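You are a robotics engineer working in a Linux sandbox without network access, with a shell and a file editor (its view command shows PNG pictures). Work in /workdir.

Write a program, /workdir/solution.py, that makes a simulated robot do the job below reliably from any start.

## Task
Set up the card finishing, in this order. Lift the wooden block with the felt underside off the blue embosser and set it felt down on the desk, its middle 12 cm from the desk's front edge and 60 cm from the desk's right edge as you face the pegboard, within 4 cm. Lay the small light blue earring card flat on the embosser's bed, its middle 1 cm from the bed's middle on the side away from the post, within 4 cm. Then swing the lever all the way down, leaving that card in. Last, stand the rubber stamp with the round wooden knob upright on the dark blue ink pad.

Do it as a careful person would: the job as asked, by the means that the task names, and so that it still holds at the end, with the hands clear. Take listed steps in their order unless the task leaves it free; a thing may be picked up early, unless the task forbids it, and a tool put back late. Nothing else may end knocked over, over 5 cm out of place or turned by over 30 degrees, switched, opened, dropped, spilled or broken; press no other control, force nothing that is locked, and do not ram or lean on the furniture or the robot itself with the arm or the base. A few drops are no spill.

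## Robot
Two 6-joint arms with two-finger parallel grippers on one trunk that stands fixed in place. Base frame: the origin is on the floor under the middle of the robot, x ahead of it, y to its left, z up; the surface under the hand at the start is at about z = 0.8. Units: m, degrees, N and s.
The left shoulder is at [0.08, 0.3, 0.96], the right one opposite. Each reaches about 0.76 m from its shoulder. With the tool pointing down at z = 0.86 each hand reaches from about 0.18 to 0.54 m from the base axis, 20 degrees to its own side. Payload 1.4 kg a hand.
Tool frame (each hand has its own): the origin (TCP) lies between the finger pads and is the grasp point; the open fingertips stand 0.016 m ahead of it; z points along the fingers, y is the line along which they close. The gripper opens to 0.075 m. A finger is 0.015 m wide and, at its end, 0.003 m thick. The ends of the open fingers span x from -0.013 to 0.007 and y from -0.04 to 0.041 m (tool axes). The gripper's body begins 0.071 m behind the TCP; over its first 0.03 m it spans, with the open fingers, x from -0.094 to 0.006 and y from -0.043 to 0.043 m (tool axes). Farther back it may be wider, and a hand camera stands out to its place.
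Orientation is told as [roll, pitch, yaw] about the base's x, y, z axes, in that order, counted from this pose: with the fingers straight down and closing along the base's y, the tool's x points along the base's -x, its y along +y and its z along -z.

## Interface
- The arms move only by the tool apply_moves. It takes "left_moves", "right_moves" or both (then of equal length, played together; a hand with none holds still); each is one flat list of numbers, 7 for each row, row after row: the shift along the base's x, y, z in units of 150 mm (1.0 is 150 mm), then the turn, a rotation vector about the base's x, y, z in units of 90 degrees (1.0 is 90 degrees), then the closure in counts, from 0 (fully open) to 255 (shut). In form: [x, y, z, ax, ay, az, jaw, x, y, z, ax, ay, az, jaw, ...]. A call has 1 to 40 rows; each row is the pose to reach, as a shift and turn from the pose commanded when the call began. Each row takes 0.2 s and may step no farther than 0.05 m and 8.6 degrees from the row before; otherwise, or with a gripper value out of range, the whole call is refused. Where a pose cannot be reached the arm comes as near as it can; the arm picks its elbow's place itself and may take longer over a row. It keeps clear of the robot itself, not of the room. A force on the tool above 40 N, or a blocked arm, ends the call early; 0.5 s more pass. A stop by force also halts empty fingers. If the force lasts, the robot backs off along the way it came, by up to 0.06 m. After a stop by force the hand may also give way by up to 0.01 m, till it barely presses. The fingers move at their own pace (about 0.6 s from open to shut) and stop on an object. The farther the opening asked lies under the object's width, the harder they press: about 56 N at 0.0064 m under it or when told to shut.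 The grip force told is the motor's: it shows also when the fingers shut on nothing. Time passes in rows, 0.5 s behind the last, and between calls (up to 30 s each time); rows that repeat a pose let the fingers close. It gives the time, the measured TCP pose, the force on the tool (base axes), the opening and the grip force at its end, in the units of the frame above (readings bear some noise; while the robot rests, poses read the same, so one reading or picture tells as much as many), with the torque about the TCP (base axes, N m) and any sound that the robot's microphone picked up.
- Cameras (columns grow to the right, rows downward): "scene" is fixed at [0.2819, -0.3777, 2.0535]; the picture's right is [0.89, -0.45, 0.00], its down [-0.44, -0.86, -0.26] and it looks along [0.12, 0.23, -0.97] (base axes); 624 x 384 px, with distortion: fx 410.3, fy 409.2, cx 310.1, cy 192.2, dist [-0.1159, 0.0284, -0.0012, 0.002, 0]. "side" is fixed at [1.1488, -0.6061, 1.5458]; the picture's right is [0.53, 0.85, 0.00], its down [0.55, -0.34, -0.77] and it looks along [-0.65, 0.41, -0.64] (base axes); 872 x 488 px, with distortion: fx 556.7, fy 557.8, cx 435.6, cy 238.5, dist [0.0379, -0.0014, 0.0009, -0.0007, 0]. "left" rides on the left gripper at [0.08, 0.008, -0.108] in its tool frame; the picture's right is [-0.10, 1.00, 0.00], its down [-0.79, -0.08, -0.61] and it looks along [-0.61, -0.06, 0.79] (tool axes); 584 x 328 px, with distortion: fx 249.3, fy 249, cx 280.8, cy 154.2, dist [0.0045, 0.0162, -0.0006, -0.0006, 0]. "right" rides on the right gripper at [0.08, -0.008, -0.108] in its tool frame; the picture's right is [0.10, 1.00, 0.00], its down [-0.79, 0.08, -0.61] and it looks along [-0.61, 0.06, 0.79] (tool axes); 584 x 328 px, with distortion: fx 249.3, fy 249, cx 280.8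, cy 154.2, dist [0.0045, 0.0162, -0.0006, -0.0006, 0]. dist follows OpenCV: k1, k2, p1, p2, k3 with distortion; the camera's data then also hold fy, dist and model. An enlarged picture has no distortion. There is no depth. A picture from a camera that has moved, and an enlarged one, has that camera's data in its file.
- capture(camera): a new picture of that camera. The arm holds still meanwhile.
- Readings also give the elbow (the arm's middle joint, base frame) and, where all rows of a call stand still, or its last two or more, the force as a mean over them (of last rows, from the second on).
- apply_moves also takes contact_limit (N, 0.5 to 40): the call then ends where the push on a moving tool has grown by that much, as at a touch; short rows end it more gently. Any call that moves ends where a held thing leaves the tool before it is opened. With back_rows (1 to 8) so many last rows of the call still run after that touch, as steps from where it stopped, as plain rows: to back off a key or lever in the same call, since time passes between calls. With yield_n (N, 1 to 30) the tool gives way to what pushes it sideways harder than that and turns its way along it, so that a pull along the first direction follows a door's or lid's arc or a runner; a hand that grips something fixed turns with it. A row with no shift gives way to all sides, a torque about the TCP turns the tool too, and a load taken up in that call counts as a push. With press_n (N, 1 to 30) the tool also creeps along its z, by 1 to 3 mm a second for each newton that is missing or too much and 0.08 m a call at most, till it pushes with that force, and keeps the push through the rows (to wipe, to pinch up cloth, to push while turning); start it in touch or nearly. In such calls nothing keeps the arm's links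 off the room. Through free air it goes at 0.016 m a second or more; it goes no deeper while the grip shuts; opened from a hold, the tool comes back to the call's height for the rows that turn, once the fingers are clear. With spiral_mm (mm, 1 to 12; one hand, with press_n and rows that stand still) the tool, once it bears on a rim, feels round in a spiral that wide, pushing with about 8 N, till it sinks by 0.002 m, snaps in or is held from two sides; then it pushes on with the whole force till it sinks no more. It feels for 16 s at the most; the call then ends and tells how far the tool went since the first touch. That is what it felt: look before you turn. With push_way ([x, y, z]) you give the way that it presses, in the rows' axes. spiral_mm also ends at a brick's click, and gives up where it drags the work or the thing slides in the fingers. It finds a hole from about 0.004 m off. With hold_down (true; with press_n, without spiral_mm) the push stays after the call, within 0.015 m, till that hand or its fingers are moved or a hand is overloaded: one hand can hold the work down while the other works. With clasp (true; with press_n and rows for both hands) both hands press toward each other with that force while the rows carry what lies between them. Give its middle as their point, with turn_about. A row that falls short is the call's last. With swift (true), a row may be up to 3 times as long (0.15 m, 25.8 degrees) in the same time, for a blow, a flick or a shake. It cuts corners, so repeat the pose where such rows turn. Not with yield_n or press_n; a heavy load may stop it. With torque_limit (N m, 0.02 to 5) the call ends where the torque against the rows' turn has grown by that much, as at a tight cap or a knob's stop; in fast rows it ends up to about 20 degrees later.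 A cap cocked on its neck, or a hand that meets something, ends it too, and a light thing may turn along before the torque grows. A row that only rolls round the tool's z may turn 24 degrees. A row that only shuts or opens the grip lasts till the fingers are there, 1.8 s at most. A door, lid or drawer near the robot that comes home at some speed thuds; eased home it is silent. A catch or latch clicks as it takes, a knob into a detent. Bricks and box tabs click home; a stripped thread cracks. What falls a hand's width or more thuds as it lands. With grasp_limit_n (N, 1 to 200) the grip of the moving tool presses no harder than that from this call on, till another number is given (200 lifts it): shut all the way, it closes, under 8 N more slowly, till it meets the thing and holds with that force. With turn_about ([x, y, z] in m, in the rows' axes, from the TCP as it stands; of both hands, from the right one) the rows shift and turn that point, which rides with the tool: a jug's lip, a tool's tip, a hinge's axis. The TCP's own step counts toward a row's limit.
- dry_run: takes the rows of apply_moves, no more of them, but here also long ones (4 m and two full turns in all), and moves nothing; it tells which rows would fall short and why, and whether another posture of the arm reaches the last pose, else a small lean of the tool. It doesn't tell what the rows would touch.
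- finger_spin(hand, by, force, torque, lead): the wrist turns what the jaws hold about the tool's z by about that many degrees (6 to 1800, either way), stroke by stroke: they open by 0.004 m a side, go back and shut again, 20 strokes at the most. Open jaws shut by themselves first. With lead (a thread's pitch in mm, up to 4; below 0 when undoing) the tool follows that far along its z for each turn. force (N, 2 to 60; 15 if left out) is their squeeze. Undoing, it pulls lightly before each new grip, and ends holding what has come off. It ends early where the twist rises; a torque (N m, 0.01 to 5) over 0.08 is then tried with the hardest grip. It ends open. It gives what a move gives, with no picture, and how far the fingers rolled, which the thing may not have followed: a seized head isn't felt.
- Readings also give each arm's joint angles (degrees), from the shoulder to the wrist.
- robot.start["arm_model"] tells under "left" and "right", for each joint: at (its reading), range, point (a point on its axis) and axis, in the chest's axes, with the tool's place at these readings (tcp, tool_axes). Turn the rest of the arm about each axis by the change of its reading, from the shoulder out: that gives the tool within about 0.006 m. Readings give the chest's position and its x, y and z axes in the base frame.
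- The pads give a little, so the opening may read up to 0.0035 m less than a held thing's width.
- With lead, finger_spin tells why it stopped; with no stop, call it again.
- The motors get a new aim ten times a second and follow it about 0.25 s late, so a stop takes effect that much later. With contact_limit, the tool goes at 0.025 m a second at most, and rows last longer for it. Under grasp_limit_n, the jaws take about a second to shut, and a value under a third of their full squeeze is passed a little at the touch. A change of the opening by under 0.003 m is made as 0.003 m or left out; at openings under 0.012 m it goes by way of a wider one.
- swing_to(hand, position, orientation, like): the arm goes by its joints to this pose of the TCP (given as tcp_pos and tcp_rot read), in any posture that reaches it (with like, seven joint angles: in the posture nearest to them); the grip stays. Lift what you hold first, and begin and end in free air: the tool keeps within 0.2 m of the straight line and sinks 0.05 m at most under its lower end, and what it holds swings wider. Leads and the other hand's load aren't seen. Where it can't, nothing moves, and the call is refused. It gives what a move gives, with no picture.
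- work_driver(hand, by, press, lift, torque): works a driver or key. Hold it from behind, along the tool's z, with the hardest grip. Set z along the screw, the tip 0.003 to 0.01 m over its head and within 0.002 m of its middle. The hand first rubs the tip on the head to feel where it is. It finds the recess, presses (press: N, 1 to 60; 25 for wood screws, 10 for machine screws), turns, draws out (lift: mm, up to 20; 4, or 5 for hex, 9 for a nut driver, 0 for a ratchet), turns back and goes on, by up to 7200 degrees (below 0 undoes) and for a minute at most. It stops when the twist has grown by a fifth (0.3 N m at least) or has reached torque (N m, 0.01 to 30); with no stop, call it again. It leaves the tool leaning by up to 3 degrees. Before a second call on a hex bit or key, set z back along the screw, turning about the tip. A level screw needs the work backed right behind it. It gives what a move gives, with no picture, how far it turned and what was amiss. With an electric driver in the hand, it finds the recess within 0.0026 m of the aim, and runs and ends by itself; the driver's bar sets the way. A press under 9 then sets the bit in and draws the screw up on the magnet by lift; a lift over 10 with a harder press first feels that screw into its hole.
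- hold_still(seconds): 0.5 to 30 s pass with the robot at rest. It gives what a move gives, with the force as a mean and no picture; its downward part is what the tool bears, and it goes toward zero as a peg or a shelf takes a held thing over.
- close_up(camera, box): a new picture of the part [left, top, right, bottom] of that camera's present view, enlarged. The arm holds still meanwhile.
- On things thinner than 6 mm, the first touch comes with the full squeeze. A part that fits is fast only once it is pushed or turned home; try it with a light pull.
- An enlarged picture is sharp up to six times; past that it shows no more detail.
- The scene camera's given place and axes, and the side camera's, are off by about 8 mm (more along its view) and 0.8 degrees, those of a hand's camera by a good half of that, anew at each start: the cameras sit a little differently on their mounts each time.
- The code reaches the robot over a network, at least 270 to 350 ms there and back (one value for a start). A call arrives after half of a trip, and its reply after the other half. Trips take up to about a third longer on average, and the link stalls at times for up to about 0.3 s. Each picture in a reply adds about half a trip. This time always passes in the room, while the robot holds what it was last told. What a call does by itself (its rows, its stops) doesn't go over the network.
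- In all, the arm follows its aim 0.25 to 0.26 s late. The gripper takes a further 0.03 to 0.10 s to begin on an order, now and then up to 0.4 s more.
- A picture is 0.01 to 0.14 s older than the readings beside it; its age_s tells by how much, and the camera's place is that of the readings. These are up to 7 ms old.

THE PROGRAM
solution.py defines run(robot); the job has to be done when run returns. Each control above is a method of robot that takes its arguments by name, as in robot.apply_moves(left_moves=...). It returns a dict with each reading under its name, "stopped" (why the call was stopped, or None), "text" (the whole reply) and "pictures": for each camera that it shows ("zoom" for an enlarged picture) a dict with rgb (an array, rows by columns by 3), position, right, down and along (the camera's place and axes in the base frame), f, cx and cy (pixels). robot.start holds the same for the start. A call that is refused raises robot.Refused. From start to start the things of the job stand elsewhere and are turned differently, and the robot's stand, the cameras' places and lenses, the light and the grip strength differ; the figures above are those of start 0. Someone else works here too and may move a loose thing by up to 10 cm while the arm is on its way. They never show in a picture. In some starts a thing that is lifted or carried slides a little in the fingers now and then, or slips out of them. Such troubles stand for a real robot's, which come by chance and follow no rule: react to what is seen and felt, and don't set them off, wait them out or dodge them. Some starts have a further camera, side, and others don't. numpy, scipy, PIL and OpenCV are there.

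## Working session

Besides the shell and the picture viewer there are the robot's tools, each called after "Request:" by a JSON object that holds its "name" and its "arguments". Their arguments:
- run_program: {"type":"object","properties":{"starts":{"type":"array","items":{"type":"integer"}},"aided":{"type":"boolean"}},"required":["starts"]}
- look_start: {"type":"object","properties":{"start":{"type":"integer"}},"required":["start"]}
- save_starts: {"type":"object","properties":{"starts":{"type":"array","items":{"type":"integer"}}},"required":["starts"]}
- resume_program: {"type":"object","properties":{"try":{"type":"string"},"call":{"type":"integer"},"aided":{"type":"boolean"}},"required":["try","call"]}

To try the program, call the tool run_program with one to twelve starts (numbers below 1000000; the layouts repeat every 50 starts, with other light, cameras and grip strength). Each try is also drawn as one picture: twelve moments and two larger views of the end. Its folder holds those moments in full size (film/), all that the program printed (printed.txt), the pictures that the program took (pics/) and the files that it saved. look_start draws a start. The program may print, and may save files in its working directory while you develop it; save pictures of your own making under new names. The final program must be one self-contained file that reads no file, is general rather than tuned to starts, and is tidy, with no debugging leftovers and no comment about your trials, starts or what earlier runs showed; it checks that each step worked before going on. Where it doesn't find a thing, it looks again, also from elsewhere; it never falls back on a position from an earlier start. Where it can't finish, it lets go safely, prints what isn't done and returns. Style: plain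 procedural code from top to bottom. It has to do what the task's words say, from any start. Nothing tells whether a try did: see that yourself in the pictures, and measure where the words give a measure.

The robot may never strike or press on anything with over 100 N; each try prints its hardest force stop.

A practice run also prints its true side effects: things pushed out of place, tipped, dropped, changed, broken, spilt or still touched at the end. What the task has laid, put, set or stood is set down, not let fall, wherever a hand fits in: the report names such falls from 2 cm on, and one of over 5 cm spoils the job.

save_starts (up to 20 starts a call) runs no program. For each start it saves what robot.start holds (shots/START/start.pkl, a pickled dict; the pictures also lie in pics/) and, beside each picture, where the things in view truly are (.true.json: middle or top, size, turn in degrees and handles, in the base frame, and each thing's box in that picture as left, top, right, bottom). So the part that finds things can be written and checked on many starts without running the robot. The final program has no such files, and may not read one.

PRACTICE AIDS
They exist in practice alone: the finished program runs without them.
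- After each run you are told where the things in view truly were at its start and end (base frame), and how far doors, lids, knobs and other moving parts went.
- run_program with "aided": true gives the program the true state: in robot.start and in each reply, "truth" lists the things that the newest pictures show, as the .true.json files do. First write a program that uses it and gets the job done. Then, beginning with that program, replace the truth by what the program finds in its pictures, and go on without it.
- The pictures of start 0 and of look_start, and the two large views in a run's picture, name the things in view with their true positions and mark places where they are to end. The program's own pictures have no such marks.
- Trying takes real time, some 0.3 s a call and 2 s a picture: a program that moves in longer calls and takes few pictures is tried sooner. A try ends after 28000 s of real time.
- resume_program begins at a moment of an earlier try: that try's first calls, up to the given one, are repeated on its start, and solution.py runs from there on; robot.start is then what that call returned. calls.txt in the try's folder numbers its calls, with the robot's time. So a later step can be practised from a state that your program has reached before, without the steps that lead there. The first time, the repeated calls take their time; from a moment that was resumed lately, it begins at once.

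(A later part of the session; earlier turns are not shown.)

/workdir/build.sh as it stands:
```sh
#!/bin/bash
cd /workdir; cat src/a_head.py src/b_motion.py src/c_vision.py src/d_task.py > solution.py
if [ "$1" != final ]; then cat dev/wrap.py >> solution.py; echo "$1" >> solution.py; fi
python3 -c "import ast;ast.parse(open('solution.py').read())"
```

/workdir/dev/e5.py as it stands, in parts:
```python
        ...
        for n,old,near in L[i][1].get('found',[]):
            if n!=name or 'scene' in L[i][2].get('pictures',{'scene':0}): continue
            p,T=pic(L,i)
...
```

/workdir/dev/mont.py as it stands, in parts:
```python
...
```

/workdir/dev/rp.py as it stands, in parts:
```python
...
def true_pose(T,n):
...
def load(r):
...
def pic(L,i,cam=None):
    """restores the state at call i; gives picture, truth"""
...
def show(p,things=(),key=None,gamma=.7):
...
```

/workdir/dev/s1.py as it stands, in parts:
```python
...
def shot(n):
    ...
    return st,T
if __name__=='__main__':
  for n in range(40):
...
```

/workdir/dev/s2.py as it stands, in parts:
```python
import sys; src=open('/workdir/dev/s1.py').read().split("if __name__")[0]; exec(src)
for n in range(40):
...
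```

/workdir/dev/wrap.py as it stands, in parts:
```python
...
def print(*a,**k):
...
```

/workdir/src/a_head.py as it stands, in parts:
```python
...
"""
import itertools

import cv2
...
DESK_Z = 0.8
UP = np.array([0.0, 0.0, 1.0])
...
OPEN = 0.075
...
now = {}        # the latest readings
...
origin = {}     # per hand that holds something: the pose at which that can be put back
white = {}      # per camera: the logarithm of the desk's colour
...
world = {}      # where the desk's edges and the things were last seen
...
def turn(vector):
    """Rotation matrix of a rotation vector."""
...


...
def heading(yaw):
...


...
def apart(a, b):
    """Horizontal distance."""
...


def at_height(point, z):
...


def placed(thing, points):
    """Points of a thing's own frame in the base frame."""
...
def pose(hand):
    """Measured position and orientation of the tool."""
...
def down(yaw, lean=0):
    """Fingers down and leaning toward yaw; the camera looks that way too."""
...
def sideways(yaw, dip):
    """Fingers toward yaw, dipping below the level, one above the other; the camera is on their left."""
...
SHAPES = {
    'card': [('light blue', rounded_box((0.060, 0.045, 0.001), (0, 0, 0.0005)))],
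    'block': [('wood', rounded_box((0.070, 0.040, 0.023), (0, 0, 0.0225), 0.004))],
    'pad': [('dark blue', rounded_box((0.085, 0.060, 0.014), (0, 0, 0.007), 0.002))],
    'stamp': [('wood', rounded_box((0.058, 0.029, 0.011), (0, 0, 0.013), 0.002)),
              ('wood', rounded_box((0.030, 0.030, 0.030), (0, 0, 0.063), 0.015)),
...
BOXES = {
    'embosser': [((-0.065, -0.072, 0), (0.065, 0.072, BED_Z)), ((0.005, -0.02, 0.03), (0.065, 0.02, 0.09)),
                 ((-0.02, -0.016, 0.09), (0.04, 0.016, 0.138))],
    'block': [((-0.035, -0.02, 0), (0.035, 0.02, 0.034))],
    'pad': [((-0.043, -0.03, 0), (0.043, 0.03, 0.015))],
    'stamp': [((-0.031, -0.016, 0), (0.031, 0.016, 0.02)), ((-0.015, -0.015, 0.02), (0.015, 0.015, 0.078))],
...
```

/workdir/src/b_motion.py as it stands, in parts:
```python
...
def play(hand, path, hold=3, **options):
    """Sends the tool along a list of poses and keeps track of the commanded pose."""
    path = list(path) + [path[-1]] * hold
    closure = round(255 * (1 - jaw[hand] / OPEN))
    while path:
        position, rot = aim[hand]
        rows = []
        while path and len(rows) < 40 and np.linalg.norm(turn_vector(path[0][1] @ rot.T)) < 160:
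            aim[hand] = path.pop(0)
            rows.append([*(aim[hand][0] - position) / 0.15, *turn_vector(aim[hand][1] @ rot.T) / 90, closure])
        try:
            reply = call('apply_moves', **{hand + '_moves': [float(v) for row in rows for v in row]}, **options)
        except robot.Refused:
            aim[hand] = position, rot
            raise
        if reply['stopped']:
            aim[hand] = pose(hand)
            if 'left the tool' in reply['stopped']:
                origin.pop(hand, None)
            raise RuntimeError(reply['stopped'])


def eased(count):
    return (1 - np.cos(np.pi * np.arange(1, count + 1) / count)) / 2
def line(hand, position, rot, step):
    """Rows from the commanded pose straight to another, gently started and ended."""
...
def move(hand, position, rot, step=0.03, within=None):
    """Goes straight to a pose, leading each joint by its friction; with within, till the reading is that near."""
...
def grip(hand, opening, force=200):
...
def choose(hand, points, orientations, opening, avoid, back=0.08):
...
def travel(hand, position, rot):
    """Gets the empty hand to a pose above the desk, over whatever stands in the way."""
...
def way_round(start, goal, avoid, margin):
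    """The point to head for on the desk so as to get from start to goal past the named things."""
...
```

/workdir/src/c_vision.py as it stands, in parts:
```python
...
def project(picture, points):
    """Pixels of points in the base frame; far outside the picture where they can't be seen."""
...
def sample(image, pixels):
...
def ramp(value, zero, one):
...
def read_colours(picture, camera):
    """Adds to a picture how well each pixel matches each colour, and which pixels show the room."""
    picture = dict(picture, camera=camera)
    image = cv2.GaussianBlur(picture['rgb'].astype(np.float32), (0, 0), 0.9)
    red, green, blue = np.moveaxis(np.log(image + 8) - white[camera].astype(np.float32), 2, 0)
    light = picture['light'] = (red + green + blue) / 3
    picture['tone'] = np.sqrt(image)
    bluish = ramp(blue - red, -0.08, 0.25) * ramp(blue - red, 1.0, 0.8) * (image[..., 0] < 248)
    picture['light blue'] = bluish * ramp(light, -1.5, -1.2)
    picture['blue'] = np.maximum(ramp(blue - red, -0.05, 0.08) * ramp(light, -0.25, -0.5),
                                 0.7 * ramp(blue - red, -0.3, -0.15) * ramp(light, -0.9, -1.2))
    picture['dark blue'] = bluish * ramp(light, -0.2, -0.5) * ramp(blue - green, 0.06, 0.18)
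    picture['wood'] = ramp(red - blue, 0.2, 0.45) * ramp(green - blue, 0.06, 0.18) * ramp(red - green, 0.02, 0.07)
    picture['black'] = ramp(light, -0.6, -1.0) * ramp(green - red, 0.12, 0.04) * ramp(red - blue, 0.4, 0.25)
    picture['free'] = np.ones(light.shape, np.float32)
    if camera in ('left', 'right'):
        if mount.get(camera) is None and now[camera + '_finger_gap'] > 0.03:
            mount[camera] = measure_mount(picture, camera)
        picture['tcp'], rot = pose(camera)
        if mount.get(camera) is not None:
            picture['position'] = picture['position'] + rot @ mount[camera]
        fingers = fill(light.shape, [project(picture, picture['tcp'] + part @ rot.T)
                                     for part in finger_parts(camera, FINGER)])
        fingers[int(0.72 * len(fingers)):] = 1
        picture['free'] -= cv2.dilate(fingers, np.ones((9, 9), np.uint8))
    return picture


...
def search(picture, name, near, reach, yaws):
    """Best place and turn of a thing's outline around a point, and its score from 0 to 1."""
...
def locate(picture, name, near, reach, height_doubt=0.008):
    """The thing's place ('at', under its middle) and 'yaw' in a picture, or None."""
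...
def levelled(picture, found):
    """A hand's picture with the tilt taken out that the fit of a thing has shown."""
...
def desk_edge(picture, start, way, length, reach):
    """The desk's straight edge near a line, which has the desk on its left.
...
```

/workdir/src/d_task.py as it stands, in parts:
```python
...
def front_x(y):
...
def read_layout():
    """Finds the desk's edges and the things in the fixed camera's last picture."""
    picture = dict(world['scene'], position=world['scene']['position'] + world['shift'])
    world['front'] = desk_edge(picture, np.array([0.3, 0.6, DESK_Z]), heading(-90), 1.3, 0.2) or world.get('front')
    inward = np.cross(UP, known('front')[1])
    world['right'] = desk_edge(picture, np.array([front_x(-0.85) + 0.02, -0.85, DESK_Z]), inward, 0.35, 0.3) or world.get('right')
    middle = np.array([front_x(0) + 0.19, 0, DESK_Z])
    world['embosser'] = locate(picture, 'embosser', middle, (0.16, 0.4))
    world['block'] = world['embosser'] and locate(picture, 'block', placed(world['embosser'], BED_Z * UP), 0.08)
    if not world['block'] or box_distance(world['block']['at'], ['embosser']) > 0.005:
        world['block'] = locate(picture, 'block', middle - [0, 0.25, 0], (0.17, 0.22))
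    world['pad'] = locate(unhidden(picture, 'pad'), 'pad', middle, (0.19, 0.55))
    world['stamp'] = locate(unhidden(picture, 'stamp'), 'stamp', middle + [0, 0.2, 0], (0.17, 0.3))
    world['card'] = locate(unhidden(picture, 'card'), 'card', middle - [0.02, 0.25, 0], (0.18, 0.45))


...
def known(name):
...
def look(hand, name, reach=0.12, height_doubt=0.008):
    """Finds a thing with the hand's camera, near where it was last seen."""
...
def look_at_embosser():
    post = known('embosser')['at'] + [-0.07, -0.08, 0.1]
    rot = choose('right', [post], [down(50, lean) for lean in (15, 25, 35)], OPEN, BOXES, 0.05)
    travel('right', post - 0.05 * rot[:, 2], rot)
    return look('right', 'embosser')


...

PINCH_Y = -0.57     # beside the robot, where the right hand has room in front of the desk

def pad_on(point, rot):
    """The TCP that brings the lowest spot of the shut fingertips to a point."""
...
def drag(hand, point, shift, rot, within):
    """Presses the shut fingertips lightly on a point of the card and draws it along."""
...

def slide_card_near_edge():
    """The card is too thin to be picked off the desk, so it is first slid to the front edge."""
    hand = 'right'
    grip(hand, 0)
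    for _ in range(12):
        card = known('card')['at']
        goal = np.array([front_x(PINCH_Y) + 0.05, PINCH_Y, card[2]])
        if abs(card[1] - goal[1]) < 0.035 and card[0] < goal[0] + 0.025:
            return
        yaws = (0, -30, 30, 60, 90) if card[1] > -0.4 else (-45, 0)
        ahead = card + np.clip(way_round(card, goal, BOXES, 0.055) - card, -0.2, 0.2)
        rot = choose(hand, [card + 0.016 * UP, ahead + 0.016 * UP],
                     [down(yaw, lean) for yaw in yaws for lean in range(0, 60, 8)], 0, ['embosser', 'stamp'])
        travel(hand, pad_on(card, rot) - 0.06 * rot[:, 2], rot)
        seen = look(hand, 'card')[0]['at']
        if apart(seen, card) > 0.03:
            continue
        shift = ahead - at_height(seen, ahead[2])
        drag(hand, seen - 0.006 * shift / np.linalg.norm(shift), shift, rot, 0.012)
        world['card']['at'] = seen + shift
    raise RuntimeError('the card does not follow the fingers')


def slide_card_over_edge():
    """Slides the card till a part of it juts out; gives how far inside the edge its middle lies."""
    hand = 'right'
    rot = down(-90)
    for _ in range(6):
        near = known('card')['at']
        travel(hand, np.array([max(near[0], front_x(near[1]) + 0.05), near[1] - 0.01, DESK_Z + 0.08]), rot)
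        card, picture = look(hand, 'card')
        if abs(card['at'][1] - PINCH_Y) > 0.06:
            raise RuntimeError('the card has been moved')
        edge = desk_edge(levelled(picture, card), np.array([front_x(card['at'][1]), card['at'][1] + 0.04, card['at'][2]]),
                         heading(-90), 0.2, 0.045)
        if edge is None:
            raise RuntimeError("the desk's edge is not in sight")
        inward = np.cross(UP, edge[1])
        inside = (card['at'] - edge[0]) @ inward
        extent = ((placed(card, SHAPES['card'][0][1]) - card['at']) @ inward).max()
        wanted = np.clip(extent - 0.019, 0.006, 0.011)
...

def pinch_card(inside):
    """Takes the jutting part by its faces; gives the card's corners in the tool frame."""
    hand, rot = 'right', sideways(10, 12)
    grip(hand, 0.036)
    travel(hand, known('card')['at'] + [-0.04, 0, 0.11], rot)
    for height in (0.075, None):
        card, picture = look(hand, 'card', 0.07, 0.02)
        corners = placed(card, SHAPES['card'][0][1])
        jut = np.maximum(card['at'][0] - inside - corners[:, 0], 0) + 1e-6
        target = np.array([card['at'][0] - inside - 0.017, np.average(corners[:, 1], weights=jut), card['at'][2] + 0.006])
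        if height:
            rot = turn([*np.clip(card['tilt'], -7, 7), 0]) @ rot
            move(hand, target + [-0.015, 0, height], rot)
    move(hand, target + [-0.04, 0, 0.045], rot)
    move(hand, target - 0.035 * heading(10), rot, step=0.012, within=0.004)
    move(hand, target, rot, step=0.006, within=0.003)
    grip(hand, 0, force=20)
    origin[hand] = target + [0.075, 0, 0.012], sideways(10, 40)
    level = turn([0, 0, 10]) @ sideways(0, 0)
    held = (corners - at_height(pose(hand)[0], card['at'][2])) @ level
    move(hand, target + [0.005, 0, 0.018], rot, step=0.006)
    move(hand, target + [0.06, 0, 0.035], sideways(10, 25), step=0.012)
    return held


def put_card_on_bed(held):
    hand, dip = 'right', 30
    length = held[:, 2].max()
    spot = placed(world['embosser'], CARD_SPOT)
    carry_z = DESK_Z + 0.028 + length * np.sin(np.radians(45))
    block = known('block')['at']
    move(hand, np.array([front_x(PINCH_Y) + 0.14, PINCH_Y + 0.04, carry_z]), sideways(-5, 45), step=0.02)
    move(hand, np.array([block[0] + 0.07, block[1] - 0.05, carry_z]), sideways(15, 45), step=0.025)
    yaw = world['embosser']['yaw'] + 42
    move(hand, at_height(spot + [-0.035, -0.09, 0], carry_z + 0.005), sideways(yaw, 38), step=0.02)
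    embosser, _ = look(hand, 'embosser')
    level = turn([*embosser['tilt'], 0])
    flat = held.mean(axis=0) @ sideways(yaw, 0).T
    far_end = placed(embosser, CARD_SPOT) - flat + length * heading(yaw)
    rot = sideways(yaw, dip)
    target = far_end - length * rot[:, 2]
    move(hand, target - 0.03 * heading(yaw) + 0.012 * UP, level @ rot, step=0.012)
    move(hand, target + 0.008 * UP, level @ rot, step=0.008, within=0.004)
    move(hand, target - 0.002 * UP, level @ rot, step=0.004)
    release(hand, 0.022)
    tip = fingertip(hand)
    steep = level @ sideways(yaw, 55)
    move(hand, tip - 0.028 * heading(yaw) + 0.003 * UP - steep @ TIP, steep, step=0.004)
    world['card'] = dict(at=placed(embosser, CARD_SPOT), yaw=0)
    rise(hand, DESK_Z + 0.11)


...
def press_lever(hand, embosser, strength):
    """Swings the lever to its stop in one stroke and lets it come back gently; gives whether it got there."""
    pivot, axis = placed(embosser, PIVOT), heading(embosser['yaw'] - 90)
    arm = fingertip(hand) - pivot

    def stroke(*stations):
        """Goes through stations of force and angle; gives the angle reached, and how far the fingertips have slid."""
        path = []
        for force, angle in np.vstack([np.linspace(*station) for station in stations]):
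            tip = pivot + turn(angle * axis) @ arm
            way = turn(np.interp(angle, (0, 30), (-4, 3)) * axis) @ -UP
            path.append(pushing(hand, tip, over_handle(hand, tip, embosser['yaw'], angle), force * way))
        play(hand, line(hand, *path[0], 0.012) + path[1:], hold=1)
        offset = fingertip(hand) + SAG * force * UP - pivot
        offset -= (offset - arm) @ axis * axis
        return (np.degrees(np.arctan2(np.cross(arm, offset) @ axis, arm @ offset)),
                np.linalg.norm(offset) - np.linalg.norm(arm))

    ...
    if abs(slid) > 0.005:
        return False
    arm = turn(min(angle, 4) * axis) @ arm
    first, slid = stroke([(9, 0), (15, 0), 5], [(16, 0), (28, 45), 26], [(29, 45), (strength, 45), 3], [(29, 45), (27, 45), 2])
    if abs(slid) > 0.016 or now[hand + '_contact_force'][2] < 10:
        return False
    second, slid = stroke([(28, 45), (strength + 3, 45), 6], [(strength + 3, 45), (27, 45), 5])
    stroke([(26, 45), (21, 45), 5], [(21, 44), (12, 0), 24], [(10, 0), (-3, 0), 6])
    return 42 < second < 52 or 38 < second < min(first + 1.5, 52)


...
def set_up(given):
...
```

View /workdir/dev/m1.png

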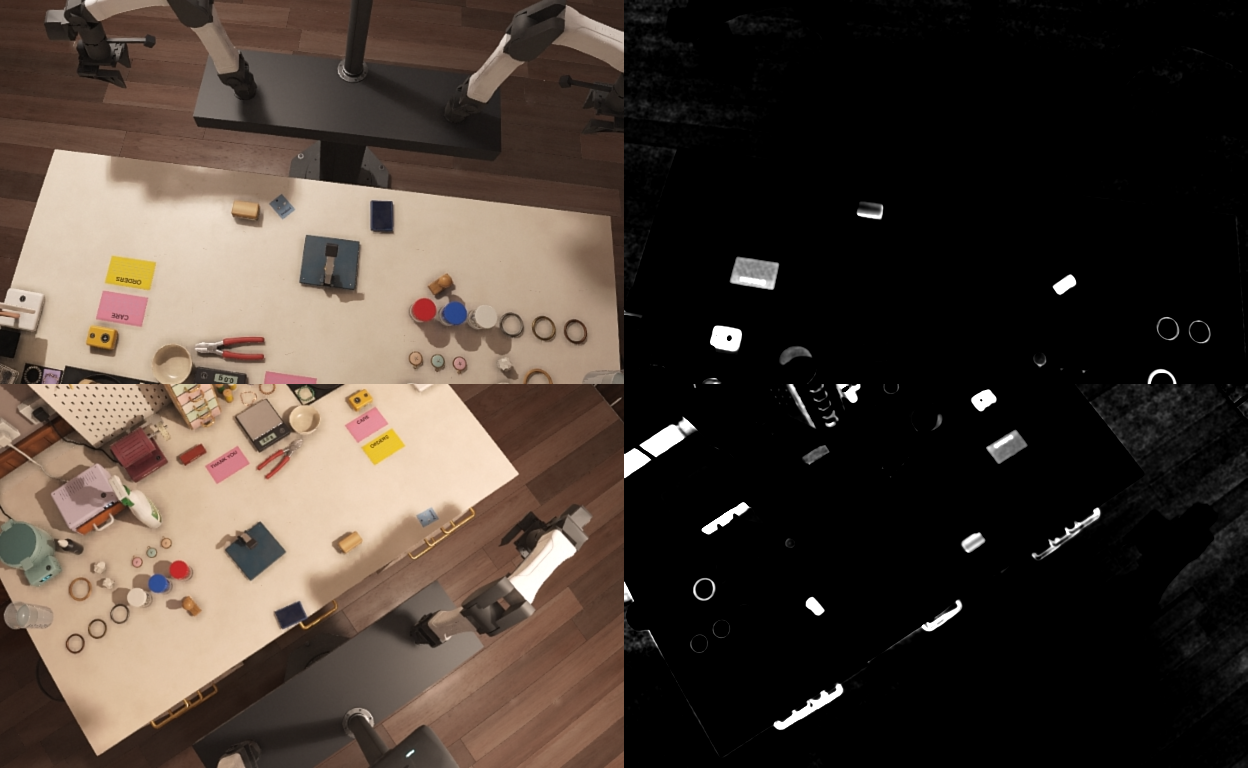

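```bash
cd /workdir; python3 - <<'E'
exec(open('/workdir/dev/rp.py').read())
ims=[]
for r,i in (('031_start5',143),('031_start2',118),('031_start3',172)):
    L=load(r); p,T=pic(L,i); f=L[i][1]['found'][0]
    print(r,f[2],world['embosser'] and world['embosser']['at'],search(p,'embosser',f[2],.12,np.arange(-40,41,5)))
    ims.append(np.hstack([show(p,[('embosser',f[1])]),show(p,key='blue')]))
cv2.imwrite('dev/m1.png',np.vstack(ims))
E
cut -c1-170 runs/031_start11/log.txt | sed -n '/== swing_lever/,/== stand_stamp/p' | grep -v "travel\| move \|grip\|scene\|let_go" | head -48
```

```text
031_start5 [ 0.519 -0.053  0.8  ] [ 0.519 -0.053  0.8  ] (0.6432127952575684, array([ 0.519, -0.059,  0.8  ]), np.int64(-5))
031_start2 [0.515 0.049 0.8  ] [0.515 0.049 0.8  ] (0.6680786609649658, array([0.505, 0.035, 0.8  ]), np.int64(0))
031_start3 [0.516 0.003 0.8  ] [0.516 0.003 0.8  ] (0.5979387760162354, array([0.514, 0.005, 0.8  ]), np.int64(0))
== swing_lever #135 t=306
 #142 left sees embosser [512 46 803] y3 tilt -2 -3 a0.89 v0.77 err [-3 -4 3] yaw 3
 #145 left sees embosser [513 46 805] y2 tilt -2 -3 a0.86 v0.67 err [-2 -4 5] yaw 2
 #147 left sees embosser [513 47 805] y3 tilt -2 -3 a0.81 v0.67 err [-2 -3 5] yaw 3
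   push [502 47 939] | #149 true -0.0 [566 50] F [3 0 8] dq [2 2 3] g 6.5 2
#150 STOPPED stopped in row 9 (left hand): the held thing left the tool; the commanded pose is now the measured one
!! #150 swing_lever: stopped in row 9 (left hand): the held thing left the tool; the commanded pose is now the measured one
== swing_lever #153 t=347
 #161 left sees embosser [508 44 803] y3 tilt -2 -3 a0.89 v0.77 err [-3 -4 3] yaw 2
 #166 left sees embosser [509 45 804] y3 tilt -2 -3 a0.87 v0.68 err [-2 -3 4] yaw 2
 #170 left sees embosser [510 46 804] y3 tilt -2 -3 a0.88 v0.67 err [-1 -2 4] yaw 2
   push [499 45 939] | #172 true -0.0 [562 49] F [ 4 -1  9] dq [2 2 3] g 6.5 3
#173 STOPPED stopped in row 9 (left hand): the held thing left the tool; the commanded pose is now the measured one
!! #173 swing_lever: stopped in row 9 (left hand): the held thing left the tool; the commanded pose is now the measured one
== swing_lever #176 t=395
 #184 left sees embosser [504 41 803] y4 tilt -2 -3 a0.91 v0.77 err [-3 -4 3] yaw 2
 #187 left sees embosser [504 41 803] y4 tilt -2 -3 a0.86 v0.68 err [-3 -4 3] yaw 2
 #190 left sees embosser [505 41 805] y4 tilt -2 -3 a0.84 v0.67 err [-2 -4 5] yaw 2
   push [493 42 939] | #192 true -0.0 [558 47] F [3 0 8] dq [2 2 3] g 6.5 2
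#193 STOPPED stopped in row 9 (left hand): the held thing left the tool; the commanded pose is now the measured one
!! #193 swing_lever: stopped in row 9 (left hand): the held thing left the tool; the commanded pose is now the measured one
== swing_lever #196 t=438
 #204 left sees embosser [501 39 802] y5 tilt -2 -3 a0.92 v0.77 err [-3 -4 2] yaw 3
 #207 left sees embosser [501 39 803] y5 tilt -2 -3 a0.88 v0.66 err [-3 -4 3] yaw 3
 #210 left sees embosser [502 39 804] y5 tilt -2 -3 a0.85 v0.66 err [-2 -4 4] yaw 3
#213 STOPPED stopped in row 9 (left hand): the held thing left the tool; the commanded pose is now the measured one
!! #213 swing_lever: stopped in row 9 (left hand): the held thing left the tool; the commanded pose is now the measured one
== swing_lever #216 t=480
 #224 left sees embosser [498 37 803] y6 tilt -2 -3 a0.94 v0.75 err [-3 -4 3] yaw 3
 #227 left sees embosser [499 37 803] y6 tilt -2 -3 a0.86 v0.69 err [-2 -4 3] yaw 3
 #232 left sees embosser [499 37 804] y6 tilt -2 -3 a0.86 v0.67 err [-2 -4 4] yaw 3
   push [431 32 858] | #235 true 45.0 [552 44] F [ 0  0 23] dq [ 4 -1  6] g 5.8 0
   push [431 33 858] | #236 true 45.0 [552 44] F [ 0  0 23] dq [ 5 -1  6] g 5.8 0
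   push [491 30 946] | #237 true -0.0 [552 44] F [ 1 -1 -1] dq [ 0  0 -1] g 6.0 0
   REACHED True
== stand_stamp #239 t=543
```

View /workdir/dev/m1.png

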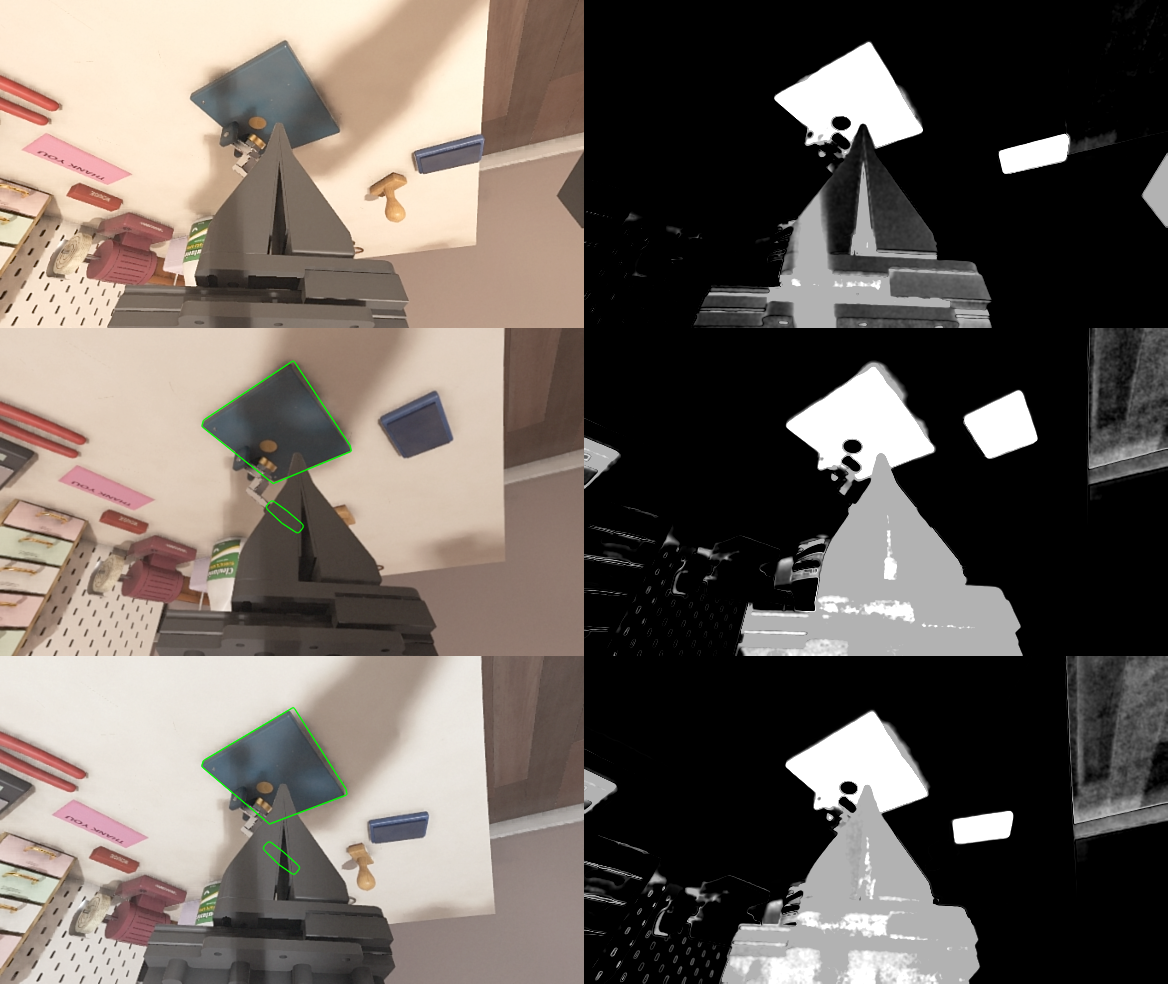

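```bash
cd /workdir; python3 - <<'E'
exec(open('/workdir/dev/rp.py').read())
for d in sorted(glob.glob('/workdir/runs/029*')+glob.glob('/workdir/runs/03[01]*')):
    L=pickle.load(open(d+'/log.pkl','rb'))
    for i,(n,k,o) in enumerate(L):
        for h in('left','right'):
            r=np.array(k.get(h+'_moves',[])).reshape(-1,7)
            if n=='apply_moves' and len(r)>=36 and r[0,6]==235 and i+1<len(L) and np.abs(r[-1,2])>.5 and r[-1,2]<0:
                a=L[i-1][2]; print(d.split('/')[-1],i,h,len(r),'before: F',a[h+'_contact_force'],'gap',a[h+'_finger_gap'],'gf',a[h+'_gripper_force'],'| after gf',o[h+'_gripper_force'],o[h+'_finger_gap'],(o['stopped'] or '')[:18],'| next',(L[i+1][2]['stopped'] or '')[:18],(L[i+2][2]['stopped'] or '')[:18])
E
sed -n '/^ASTRIDE/,/^def over_handle/p' src/d_task.py
```

```text
029_start10 46 right 38 before: F [-1.3, -1.4, 4.6] gap 0.0062 gf 2.0 | after gf 0.1 0.0062  | next  
029_start35 41 left 38 before: F [-0.6, 0.0, 7.7] gap 0.0062 gf 2.0 | after gf 0.1 0.0056  | next  
029_start8 41 right 38 before: F [3.3, 1.6, 8.4] gap 0.0053 gf 1.5 | after gf 0.1 0.0048  | next  
030_start12 243 left 37 before: F [0.3, -0.3, 7.3] gap 0.0062 gf 1.2 | after gf 0.1 0.0057  | next  
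030_start20 208 right 37 before: F [1.0, -1.0, 7.8] gap 0.0066 gf 1.6 | after gf 0.0 0.0057  | next  
030_start8 179 right 37 before: F [-8.2, -2.5, 5.1] gap 0.0062 gf 1.5 | after gf 0.1 0.0057  | next  
031_start11 150 left 37 before: F [3.1, -0.4, 8.1] gap 0.0065 gf 2.5 | after gf 0.8 0.006 stopped in row 9 ( | next  
031_start11 173 left 37 before: F [3.7, -0.7, 8.9] gap 0.0065 gf 2.8 | after gf 1.7 0.006 stopped in row 9 ( | next  
031_start11 193 left 37 before: F [3.1, -0.3, 7.8] gap 0.0065 gf 2.4 | after gf 0.5 0.006 stopped in row 9 ( | next  
031_start11 213 left 37 before: F [-1.8, 1.0, 5.9] gap 0.0065 gf 2.6 | after gf 0.5 0.006 stopped in row 9 ( | next  
031_start11 235 left 37 before: F [-3.8, 1.1, 5.6] gap 0.0065 gf 2.2 | after gf 0.0 0.0058  | next  
031_start2 204 left 37 before: F [-3.5, 0.9, 6.3] gap 0.0059 gf 1.6 | after gf 0.0 0.0055  | next  
031_start21 147 right 38 before: F [-0.5, -0.6, 7.4] gap 0.0056 gf 0.4 | after gf 0.1 0.0052  | next  
031_start39 167 left 37 before: F [-0.4, 0.5, 6.2] gap 0.0058 gf 2.6 | after gf 0.2 0.0051  | next  
031_start5 255 right 37 before: F [-5.8, -1.3, 6.1] gap 0.006 gf 0.0 | after gf 0.0 0.0058  | next  
ASTRIDE = 0.006      # the opening with which the fingertips sit astride the handle's ridge
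SAG = 0.00022        # by how many metres a newton the readings overrate a push downward


def over_handle(hand, tip, yaw, angle):
```

```bash
cd /workdir; cat > dev/s3.py <<'E'
import sys; src=open('/workdir/dev/s1.py').read().split("if __name__")[0]; exec(src)
import matplotlib; matplotlib.use('Agg'); import matplotlib.pyplot as plt
fig,ax=plt.subplots(1,2,figsize=(13,6))
def vals(p,pts):
    im=cv2.GaussianBlur(p['rgb'].astype(np.float32),(0,0),.9); c=np.log(im+8)-white[p['camera']]
    v=sample(c.astype(np.float32),project(p,pts)[None])[0]; return v
def add(p,T,a):
    for name,col in(('block','r'),('stamp','m'),('pad','')):
        if name=='pad' or not world.get(name): continue
        t=world[name]; g=np.array([(x,y,.034) for x in np.linspace(-.025,.025,5) for y in(-.01,0,.01)]) if name=='block' else np.array([(0,0,.065),(.022,0,.018),(-.022,0,.018)])
        v=vals(p,placed(t,g)); a.plot(v[:,0]-v[:,2],v[:,0]-v[:,1],col+'.',ms=3)
    if 'index card' in T and world['embosser']:
        c=np.array(T['index card']['centre'])+world['embosser']['at']-true_pose(T,'embosser')[0]; v=vals(p,c+np.array([(x,y,0) for x in(-.02,0,.02) for y in(-.03,0,.03)])); a.plot(v[:,0]-v[:,2],v[:,0]-v[:,1],'g.',ms=3)
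    g=np.array([(front_x(0)+x,y,.8) for x in np.linspace(.02,.08,3) for y in np.linspace(-.6,-.3,12)]); v=vals(p,g); a.plot(v[:,0]-v[:,2],v[:,0]-v[:,1],'k.',ms=1)
for n in range(40):
    st,T=shot(n); set_up(types.SimpleNamespace(start=st,Refused=ValueError))
    p=world['scene']=read_colours(st['pictures']['scene'],'scene'); read_layout(); add(p,T,ax[0])
for d in sorted(glob.glob('/workdir/runs/03[01]*')):
    L=load(d.split('/')[-1]); I=[i for i,(n,k,o) in enumerate(L) if k.get('camera')=='scene'][2]
    p,T=pic(L,I); world['scene']=p; read_layout(); b,y=true_pose(T,'block'); 
    world['block']=locate(dict(p,position=p['position']+world['shift']),'block',b,.03); add(dict(p,position=p['position']+world['shift']),T,ax[1])
for a in ax: a.set_xlim(-.2,1.8); a.set_ylim(-.2,.6); a.grid()
plt.tight_layout(); plt.savefig('dev/m1.png',dpi=80)
E
python3 dev/s3.py
```

```text
Traceback (most recent call last):
  File "/workdir/dev/s3.py", line 2, in <module>
    import matplotlib; matplotlib.use('Agg'); import matplotlib.pyplot as plt
    ^^^^^^^^^^^^^^^^^
ModuleNotFoundError: No module named 'matplotlib'
```

View /workdir/dev/m1.png

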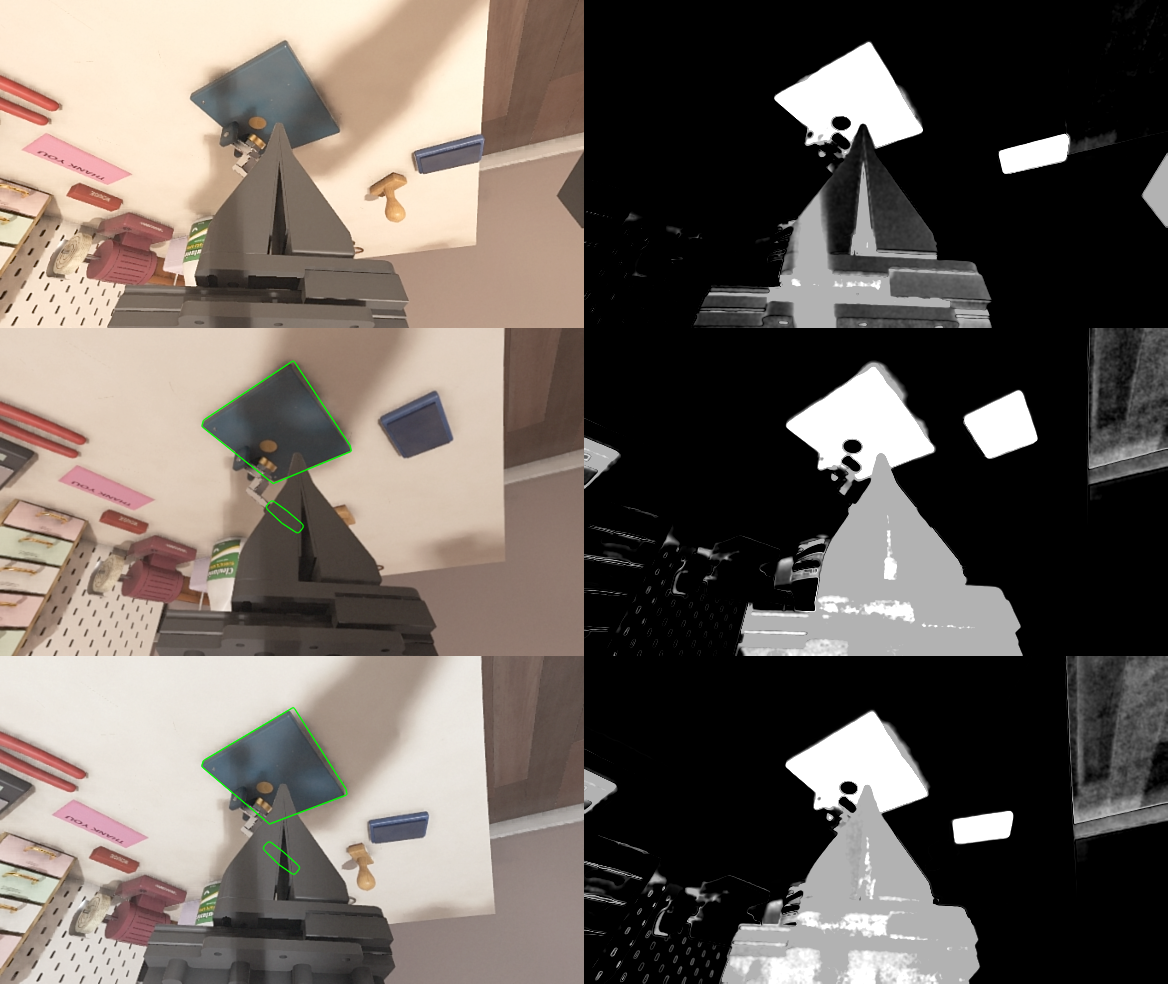

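```bash
cd /workdir; python3 - <<'E'
s=open('dev/s3.py').read()
s=s.replace("import matplotlib; matplotlib.use('Agg'); import matplotlib.pyplot as plt\nfig,ax=plt.subplots(1,2,figsize=(13,6))",'''class A:
    def __init__(s):
        s.im=np.full((280,600,3),255,np.uint8)
        for x in range(0,600,60): cv2.line(s.im,(x,0),(x,280),(220,220,220)); cv2.putText(s.im,'%.1f'%(x/300-.2),(x,275),0,.35,(0,0,0))
        for y in range(0,280,40): cv2.line(s.im,(0,y),(600,y),(220,220,220)); cv2.putText(s.im,'%.1f'%(.5-y/400),(0,y+10),0,.35,(0,0,0))
    def plot(s,x,y,c,ms):
        for a,b in zip(x,y): cv2.circle(s.im,(int((a+.2)*300),int((.5-b)*400)),ms//3,dict(r=(0,0,255),m=(255,0,255),g=(0,160,0),k=(0,0,0))[c[0]],-1)
ax=[A(),A()]''')
s=s[:s.index('for a in ax: a.set')]+"cv2.imwrite('dev/m1.png',np.hstack([a.im for a in ax]))\n"
open('dev/s3.py','w').write(s)
E
python3 dev/s3.py && echo ok
```

```text
ok
```

View /workdir/dev/m1.png

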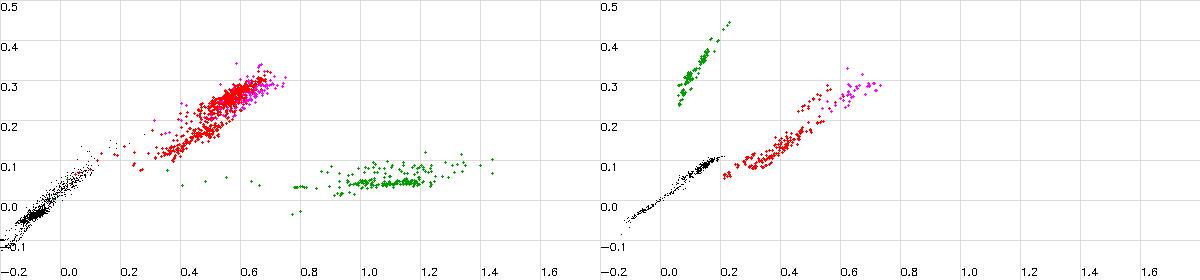

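```bash
cd /workdir; python3 dev/e5.py block '03[01]*' | head -8; python3 dev/e5.py stamp '03[01]*' | head; python3 - <<'E'
p='src/c_vision.py'; s=open(p).read()
s=s.replace("""    picture['wood'] = ramp(red - blue, 0.2, 0.45) * ramp(green - blue, 0.06, 0.18) * ramp(red - green, 0.02, 0.07)
""","""    picture['wood'] = (ramp(red - blue, 0.15, 0.38) * ramp(green - blue, 0.06, 0.17)
                       * ramp(red - green - 0.16 * (red - blue), -0.02, 0.02))
""")
open(p,'w').write(s)

p='src/b_motion.py'; s=open(p).read()
s=s.replace("""            raise RuntimeError(reply['stopped'])
""","""            raise RuntimeError(reply['stopped'])
        if 'out of reach' in reply['text']:
            raise RuntimeError('the arm fell short of a pose')
""")
open(p,'w').write(s)

p='src/d_task.py'; s=open(p).read()
s=s.replace("""    travel('right', post - 0.05 * rot[:, 2], rot)
    return look""","""    travel('right', post - 0.05 * rot[:, 2], rot)
    grip('right', OPEN)
    return look""")
s=s.replace("PINCH_Y = -0.57 ","PINCH_Y = -0.6  ")
old=s[s.index('def slide_card_near_edge():'):s.index('def pinch_card(inside):')]
new='''def slide_card_near_edge():
    """The card is too thin to be picked off the desk, so it is first slid to the front edge."""
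    hand = 'right'
    grip(hand, 0)
    for _ in range(14):
        card = known('card')['at']
        goal = np.array([front_x(PINCH_Y) + 0.05, PINCH_Y, card[2]])
        yaws = (0, -30, 30, 60, 90) if card[1] > -0.4 else (-45, 0)
        ahead = card + np.clip(way_round(card, goal, BOXES, 0.055) - card, -0.2, 0.2)
        rot = choose(hand, [card + 0.016 * UP, ahead + 0.016 * UP],
                     [down(yaw, lean) for yaw in yaws for lean in range(0, 60, 8)], 0, ['embosser', 'stamp'])
        travel(hand, pad_on(card, rot) - 0.06 * rot[:, 2], rot)
        seen = look(hand, 'card')[0]['at']
        if abs(seen[1] - goal[1]) < 0.025 and seen[0] < goal[0] + 0.025:
            return
        if apart(seen, card) < 0.03:
            shift = ahead - at_height(seen, ahead[2])
            drag(hand, seen - 0.006 * shift / np.linalg.norm(shift), shift, rot, 0.012)
            world['card']['at'] = seen + shift
    raise RuntimeError('the card does not follow the fingers')


def slide_card_over_edge():
    """Slides the card till a part of it juts out; gives how far inside the edge its middle lies."""
    hand, rot = 'right', down(-90)
    grip(hand, 0)
    for _ in range(6):
        near = known('card')['at']
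        travel(hand, np.array([max(near[0], front_x(near[1]) + 0.05), near[1] - 0.01, DESK_Z + 0.08]), rot)
        card, picture = look(hand, 'card')
        if abs(card['at'][1] - PINCH_Y) > 0.045:
            raise RuntimeError('the card has been moved')
        edge = desk_edge(levelled(picture, card), np.array([front_x(card['at'][1]), card['at'][1] + 0.04, card['at'][2]]),
                         heading(-90), 0.2, 0.045)
        if edge is None:
            raise RuntimeError("the desk's edge is not in sight")
        inward = np.cross(UP, edge[1])
        inside = (card['at'] - edge[0]) @ inward
        extent = ((placed(card, SHAPES['card'][0][1]) - card['at']) @ inward).max()
        wanted = np.clip(extent - 0.019, 0.006, 0.011)
        if inside < wanted + 0.0035:
            return inside
        shift = -inward * (inside - wanted if inside < 0.06 else inside - 0.035)
        drag(hand, card['at'] + 0.009 * inward, shift, rot, 0.002)
        card['at'] = card['at'] + shift
    raise RuntimeError('the card does not come over the edge')


'''
s=s.replace(old,new)
old=s[s.index('def pinch_card(inside):'):s.index('def put_card_on_bed(held):')]
new='''def pinch_card(inside):
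    """Takes the jutting part by its faces; gives the card's corners in the tool frame."""
    hand = 'right'
    yaw = np.interp(front_x(PINCH_Y), (0.24, 0.34), (0, 10))      # keeps the wrist within its range
    rot = sideways(yaw, 12)
    grip(hand, 0.036)
    travel(hand, known('card')['at'] + [-0.04, 0, 0.11], rot)
    for height in (0.075, None):
        card, picture = look(hand, 'card', 0.07, 0.02)
        corners = placed(card, SHAPES['card'][0][1])
        jut = np.maximum(card['at'][0] - inside - corners[:, 0], 0) + 1e-6
        target = np.array([card['at'][0] - inside - 0.017, np.average(corners[:, 1], weights=jut), card['at'][2] + 0.006])
        if height:
            rot = turn([*np.clip(card['tilt'], -7, 7), 0]) @ rot
            move(hand, target + [-0.015, 0, height], rot)
    move(hand, target + [-0.04, 0, 0.045], rot)
    move(hand, target - 0.035 * heading(yaw), rot, step=0.012, within=0.004)
    move(hand, target, rot, step=0.006, within=0.003)
    grip(hand, 0, force=20)
    for _ in range(3):
        if now[hand + '_finger_gap'] > 0.004:                     # a fingertip has caught on the desk
            move(hand, pose(hand)[0] - 0.002 * heading(yaw), rot, step=0.002)
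    origin[hand] = target + [0.075, 0, 0.012], sideways(yaw, 40)
    held = (corners - at_height(pose(hand)[0], card['at'][2])) @ sideways(yaw, 0)
    move(hand, target + [0.005, 0, 0.018], rot, step=0.006)
    move(hand, target + [0.06, 0, 0.035], sideways(yaw, 25), step=0.012)
    return held


'''
s=s.replace(old,new)
old=s[s.index("    arm = turn(min(angle, 4) * axis) @ arm"):s.index("    if abs(slid) > 0.016")]
new='''    arm = turn(min(angle, 4) * axis) @ arm
    with contextlib.suppress(RuntimeError):      # ease off, or the robot takes the handle for a held thing
        stroke([(4, 0), (-1, 0), 3])
    first, slid = stroke([(1, 0), (15, 0), 7], [(16, 0), (28, 45), 25], [(29, 45), (strength, 45), 3],
                         [(29, 45), (27, 45), 2])
'''
s=s.replace(old,new)
open(p,'w').write(s)
p='src/a_head.py'; s=open(p).read()
s=s.replace("import itertools\n","import contextlib\nimport itertools\n")
open(p,'w').write(s)
E
python3 dev/e5.py block '03[01]*' | head -8; python3 dev/e5.py stamp '03[01]*' | head;  python3 dev/s1.py | awk '{for(i=3;i<=7;i++){split($i,a,"[:/]"); if(a[2]=="--"||(i>3&&a[2]>9)||(a[3]<0.66&&a[2]!="?")) printf "%s:%s  ",$1,$i}}'
```

```text
57 none 0 old none 0 mean agree 0.958 time 0.07
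030_start12 20 1.0 0.906 1.0 [3 9 3] [ 3. -0.] 0.009
030_start20 10 0.953 0.953 1.0 [1 -9 -7] [-1.  3.] 0.008
030_start3 10 0.984 0.984 1.0 [4 3 -1] [1. 1.] 0.007
030_start8 10 1.0 1.0 1.0 [4 5 -3] [-0.  1.] 0.011
031_start1 10 0.969 1.0 1.0 [10 7 -1] [ 2. -0.] 0.014
031_start11 10 0.781 1.0 1.0 [1 -7 -4] [-0.  2.] 0.006
031_start2 10 1.0 1.0 1.0 [4 -5 -5] [-2.  2.] 0.007
47 none 12 old none 0 mean agree 0.929 time 0.09
030_start12 20 0.85 0.772 0.767 [17 54 2] [-1. -2.] 0.052
030_start12 262 0.808 None None None None None
030_start20 10 0.933 None None None None None
030_start3 10 0.915 None None None None None
030_start8 10 1.0 None None None None None
031_start1 10 1.0 None None None None None
031_start11 10 0.949 None None None None None
031_start2 10 0.861 1.0 1.0 [-18 -33 -5] [-1.  0.] 0.038
031_start21 10 0.928 None None None None None
57 none 2 old none 0 mean agree 0.964 time 0.07
030_start12 20 1.0 0.875 1.0 [3 9 3] [ 3. -0.] 0.009
030_start12 28 1.0 0.984 1.0 [-0 7 4] [ 1. -1.] 0.004
030_start20 10 0.953 0.953 1.0 [1 -9 -7] [-1.  3.] 0.008
030_start3 10 0.984 0.984 1.0 [4 3 -1] [1. 1.] 0.007
030_start8 10 1.0 1.0 1.0 [4 5 -3] [-0.  1.] 0.011
031_start1 10 0.969 0.984 1.0 [9 7 -1] [ 1. -0.] 0.014
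031_start1 18 0.969 0.969 1.0 [1 9 -3] [-2. -4.] 0.005
47 none 10 old none 0 mean agree 0.933 time 0.09
030_start12 20 0.85 0.772 0.767 [16 53 2] [-1. -2.] 0.051
030_start20 10 0.933 None None None None None
030_start3 10 0.915 None None None None None
030_start8 10 1.0 None None None None None
031_start1 10 1.0 None None None None None
031_start11 10 0.949 None None None None None
031_start2 10 0.861 1.0 1.0 [-18 -33 -5] [-1.  0.] 0.038
031_start21 10 0.928 None None None None None
031_start21 167 0.727 0.681 0.667 [-1 -9 1] [ 1. -3.] 0.011
7:sta:15/0.76  11:sta:13/0.56  16:sta:10/0.82  17:sta:14/0.72  21:sta:--  33:pad:4/0.64  39:pad:3/0.61  39:sta:12/0.66  
```

```bash
cd /workdir; sed -i "s/            if n!=name or 'scene'/            if n!=name or (L[i][1].get('tag')=='look_round' and (n!='embosser' or old is not L[i][1]['found'][0][1])) or 'scene'/" dev/e5.py; python3 dev/e5.py block '03[01]*' | head -8; python3 dev/e5.py stamp '03[01]*' | head; ./build.sh
```

```text
45 none 2 old none 0 mean agree 0.962 time 0.08
030_start12 28 1.0 0.984 1.0 [-0 7 4] [ 1. -1.] 0.004
031_start1 18 0.969 0.969 1.0 [1 9 -3] [-2. -4.] 0.005
031_start1 45 0.781 None None None None None
031_start1 57 0.797 None None None None None
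031_start1 69 0.797 0.92 0.781 [366 -301 -2] [-6. -0.] 0.173
031_start1 81 0.797 0.82 0.781 [367 -302 -2] [-5. -0.] 0.173
35 none 0 old none 0 mean agree 0.935 time 0.09
031_start21 167 0.727 0.681 0.667 [-1 -9 1] [ 1. -3.] 0.011
031_start39 186 0.786 0.862 0.707 [-2 7 -1] [-5. -1.] 0.008
```

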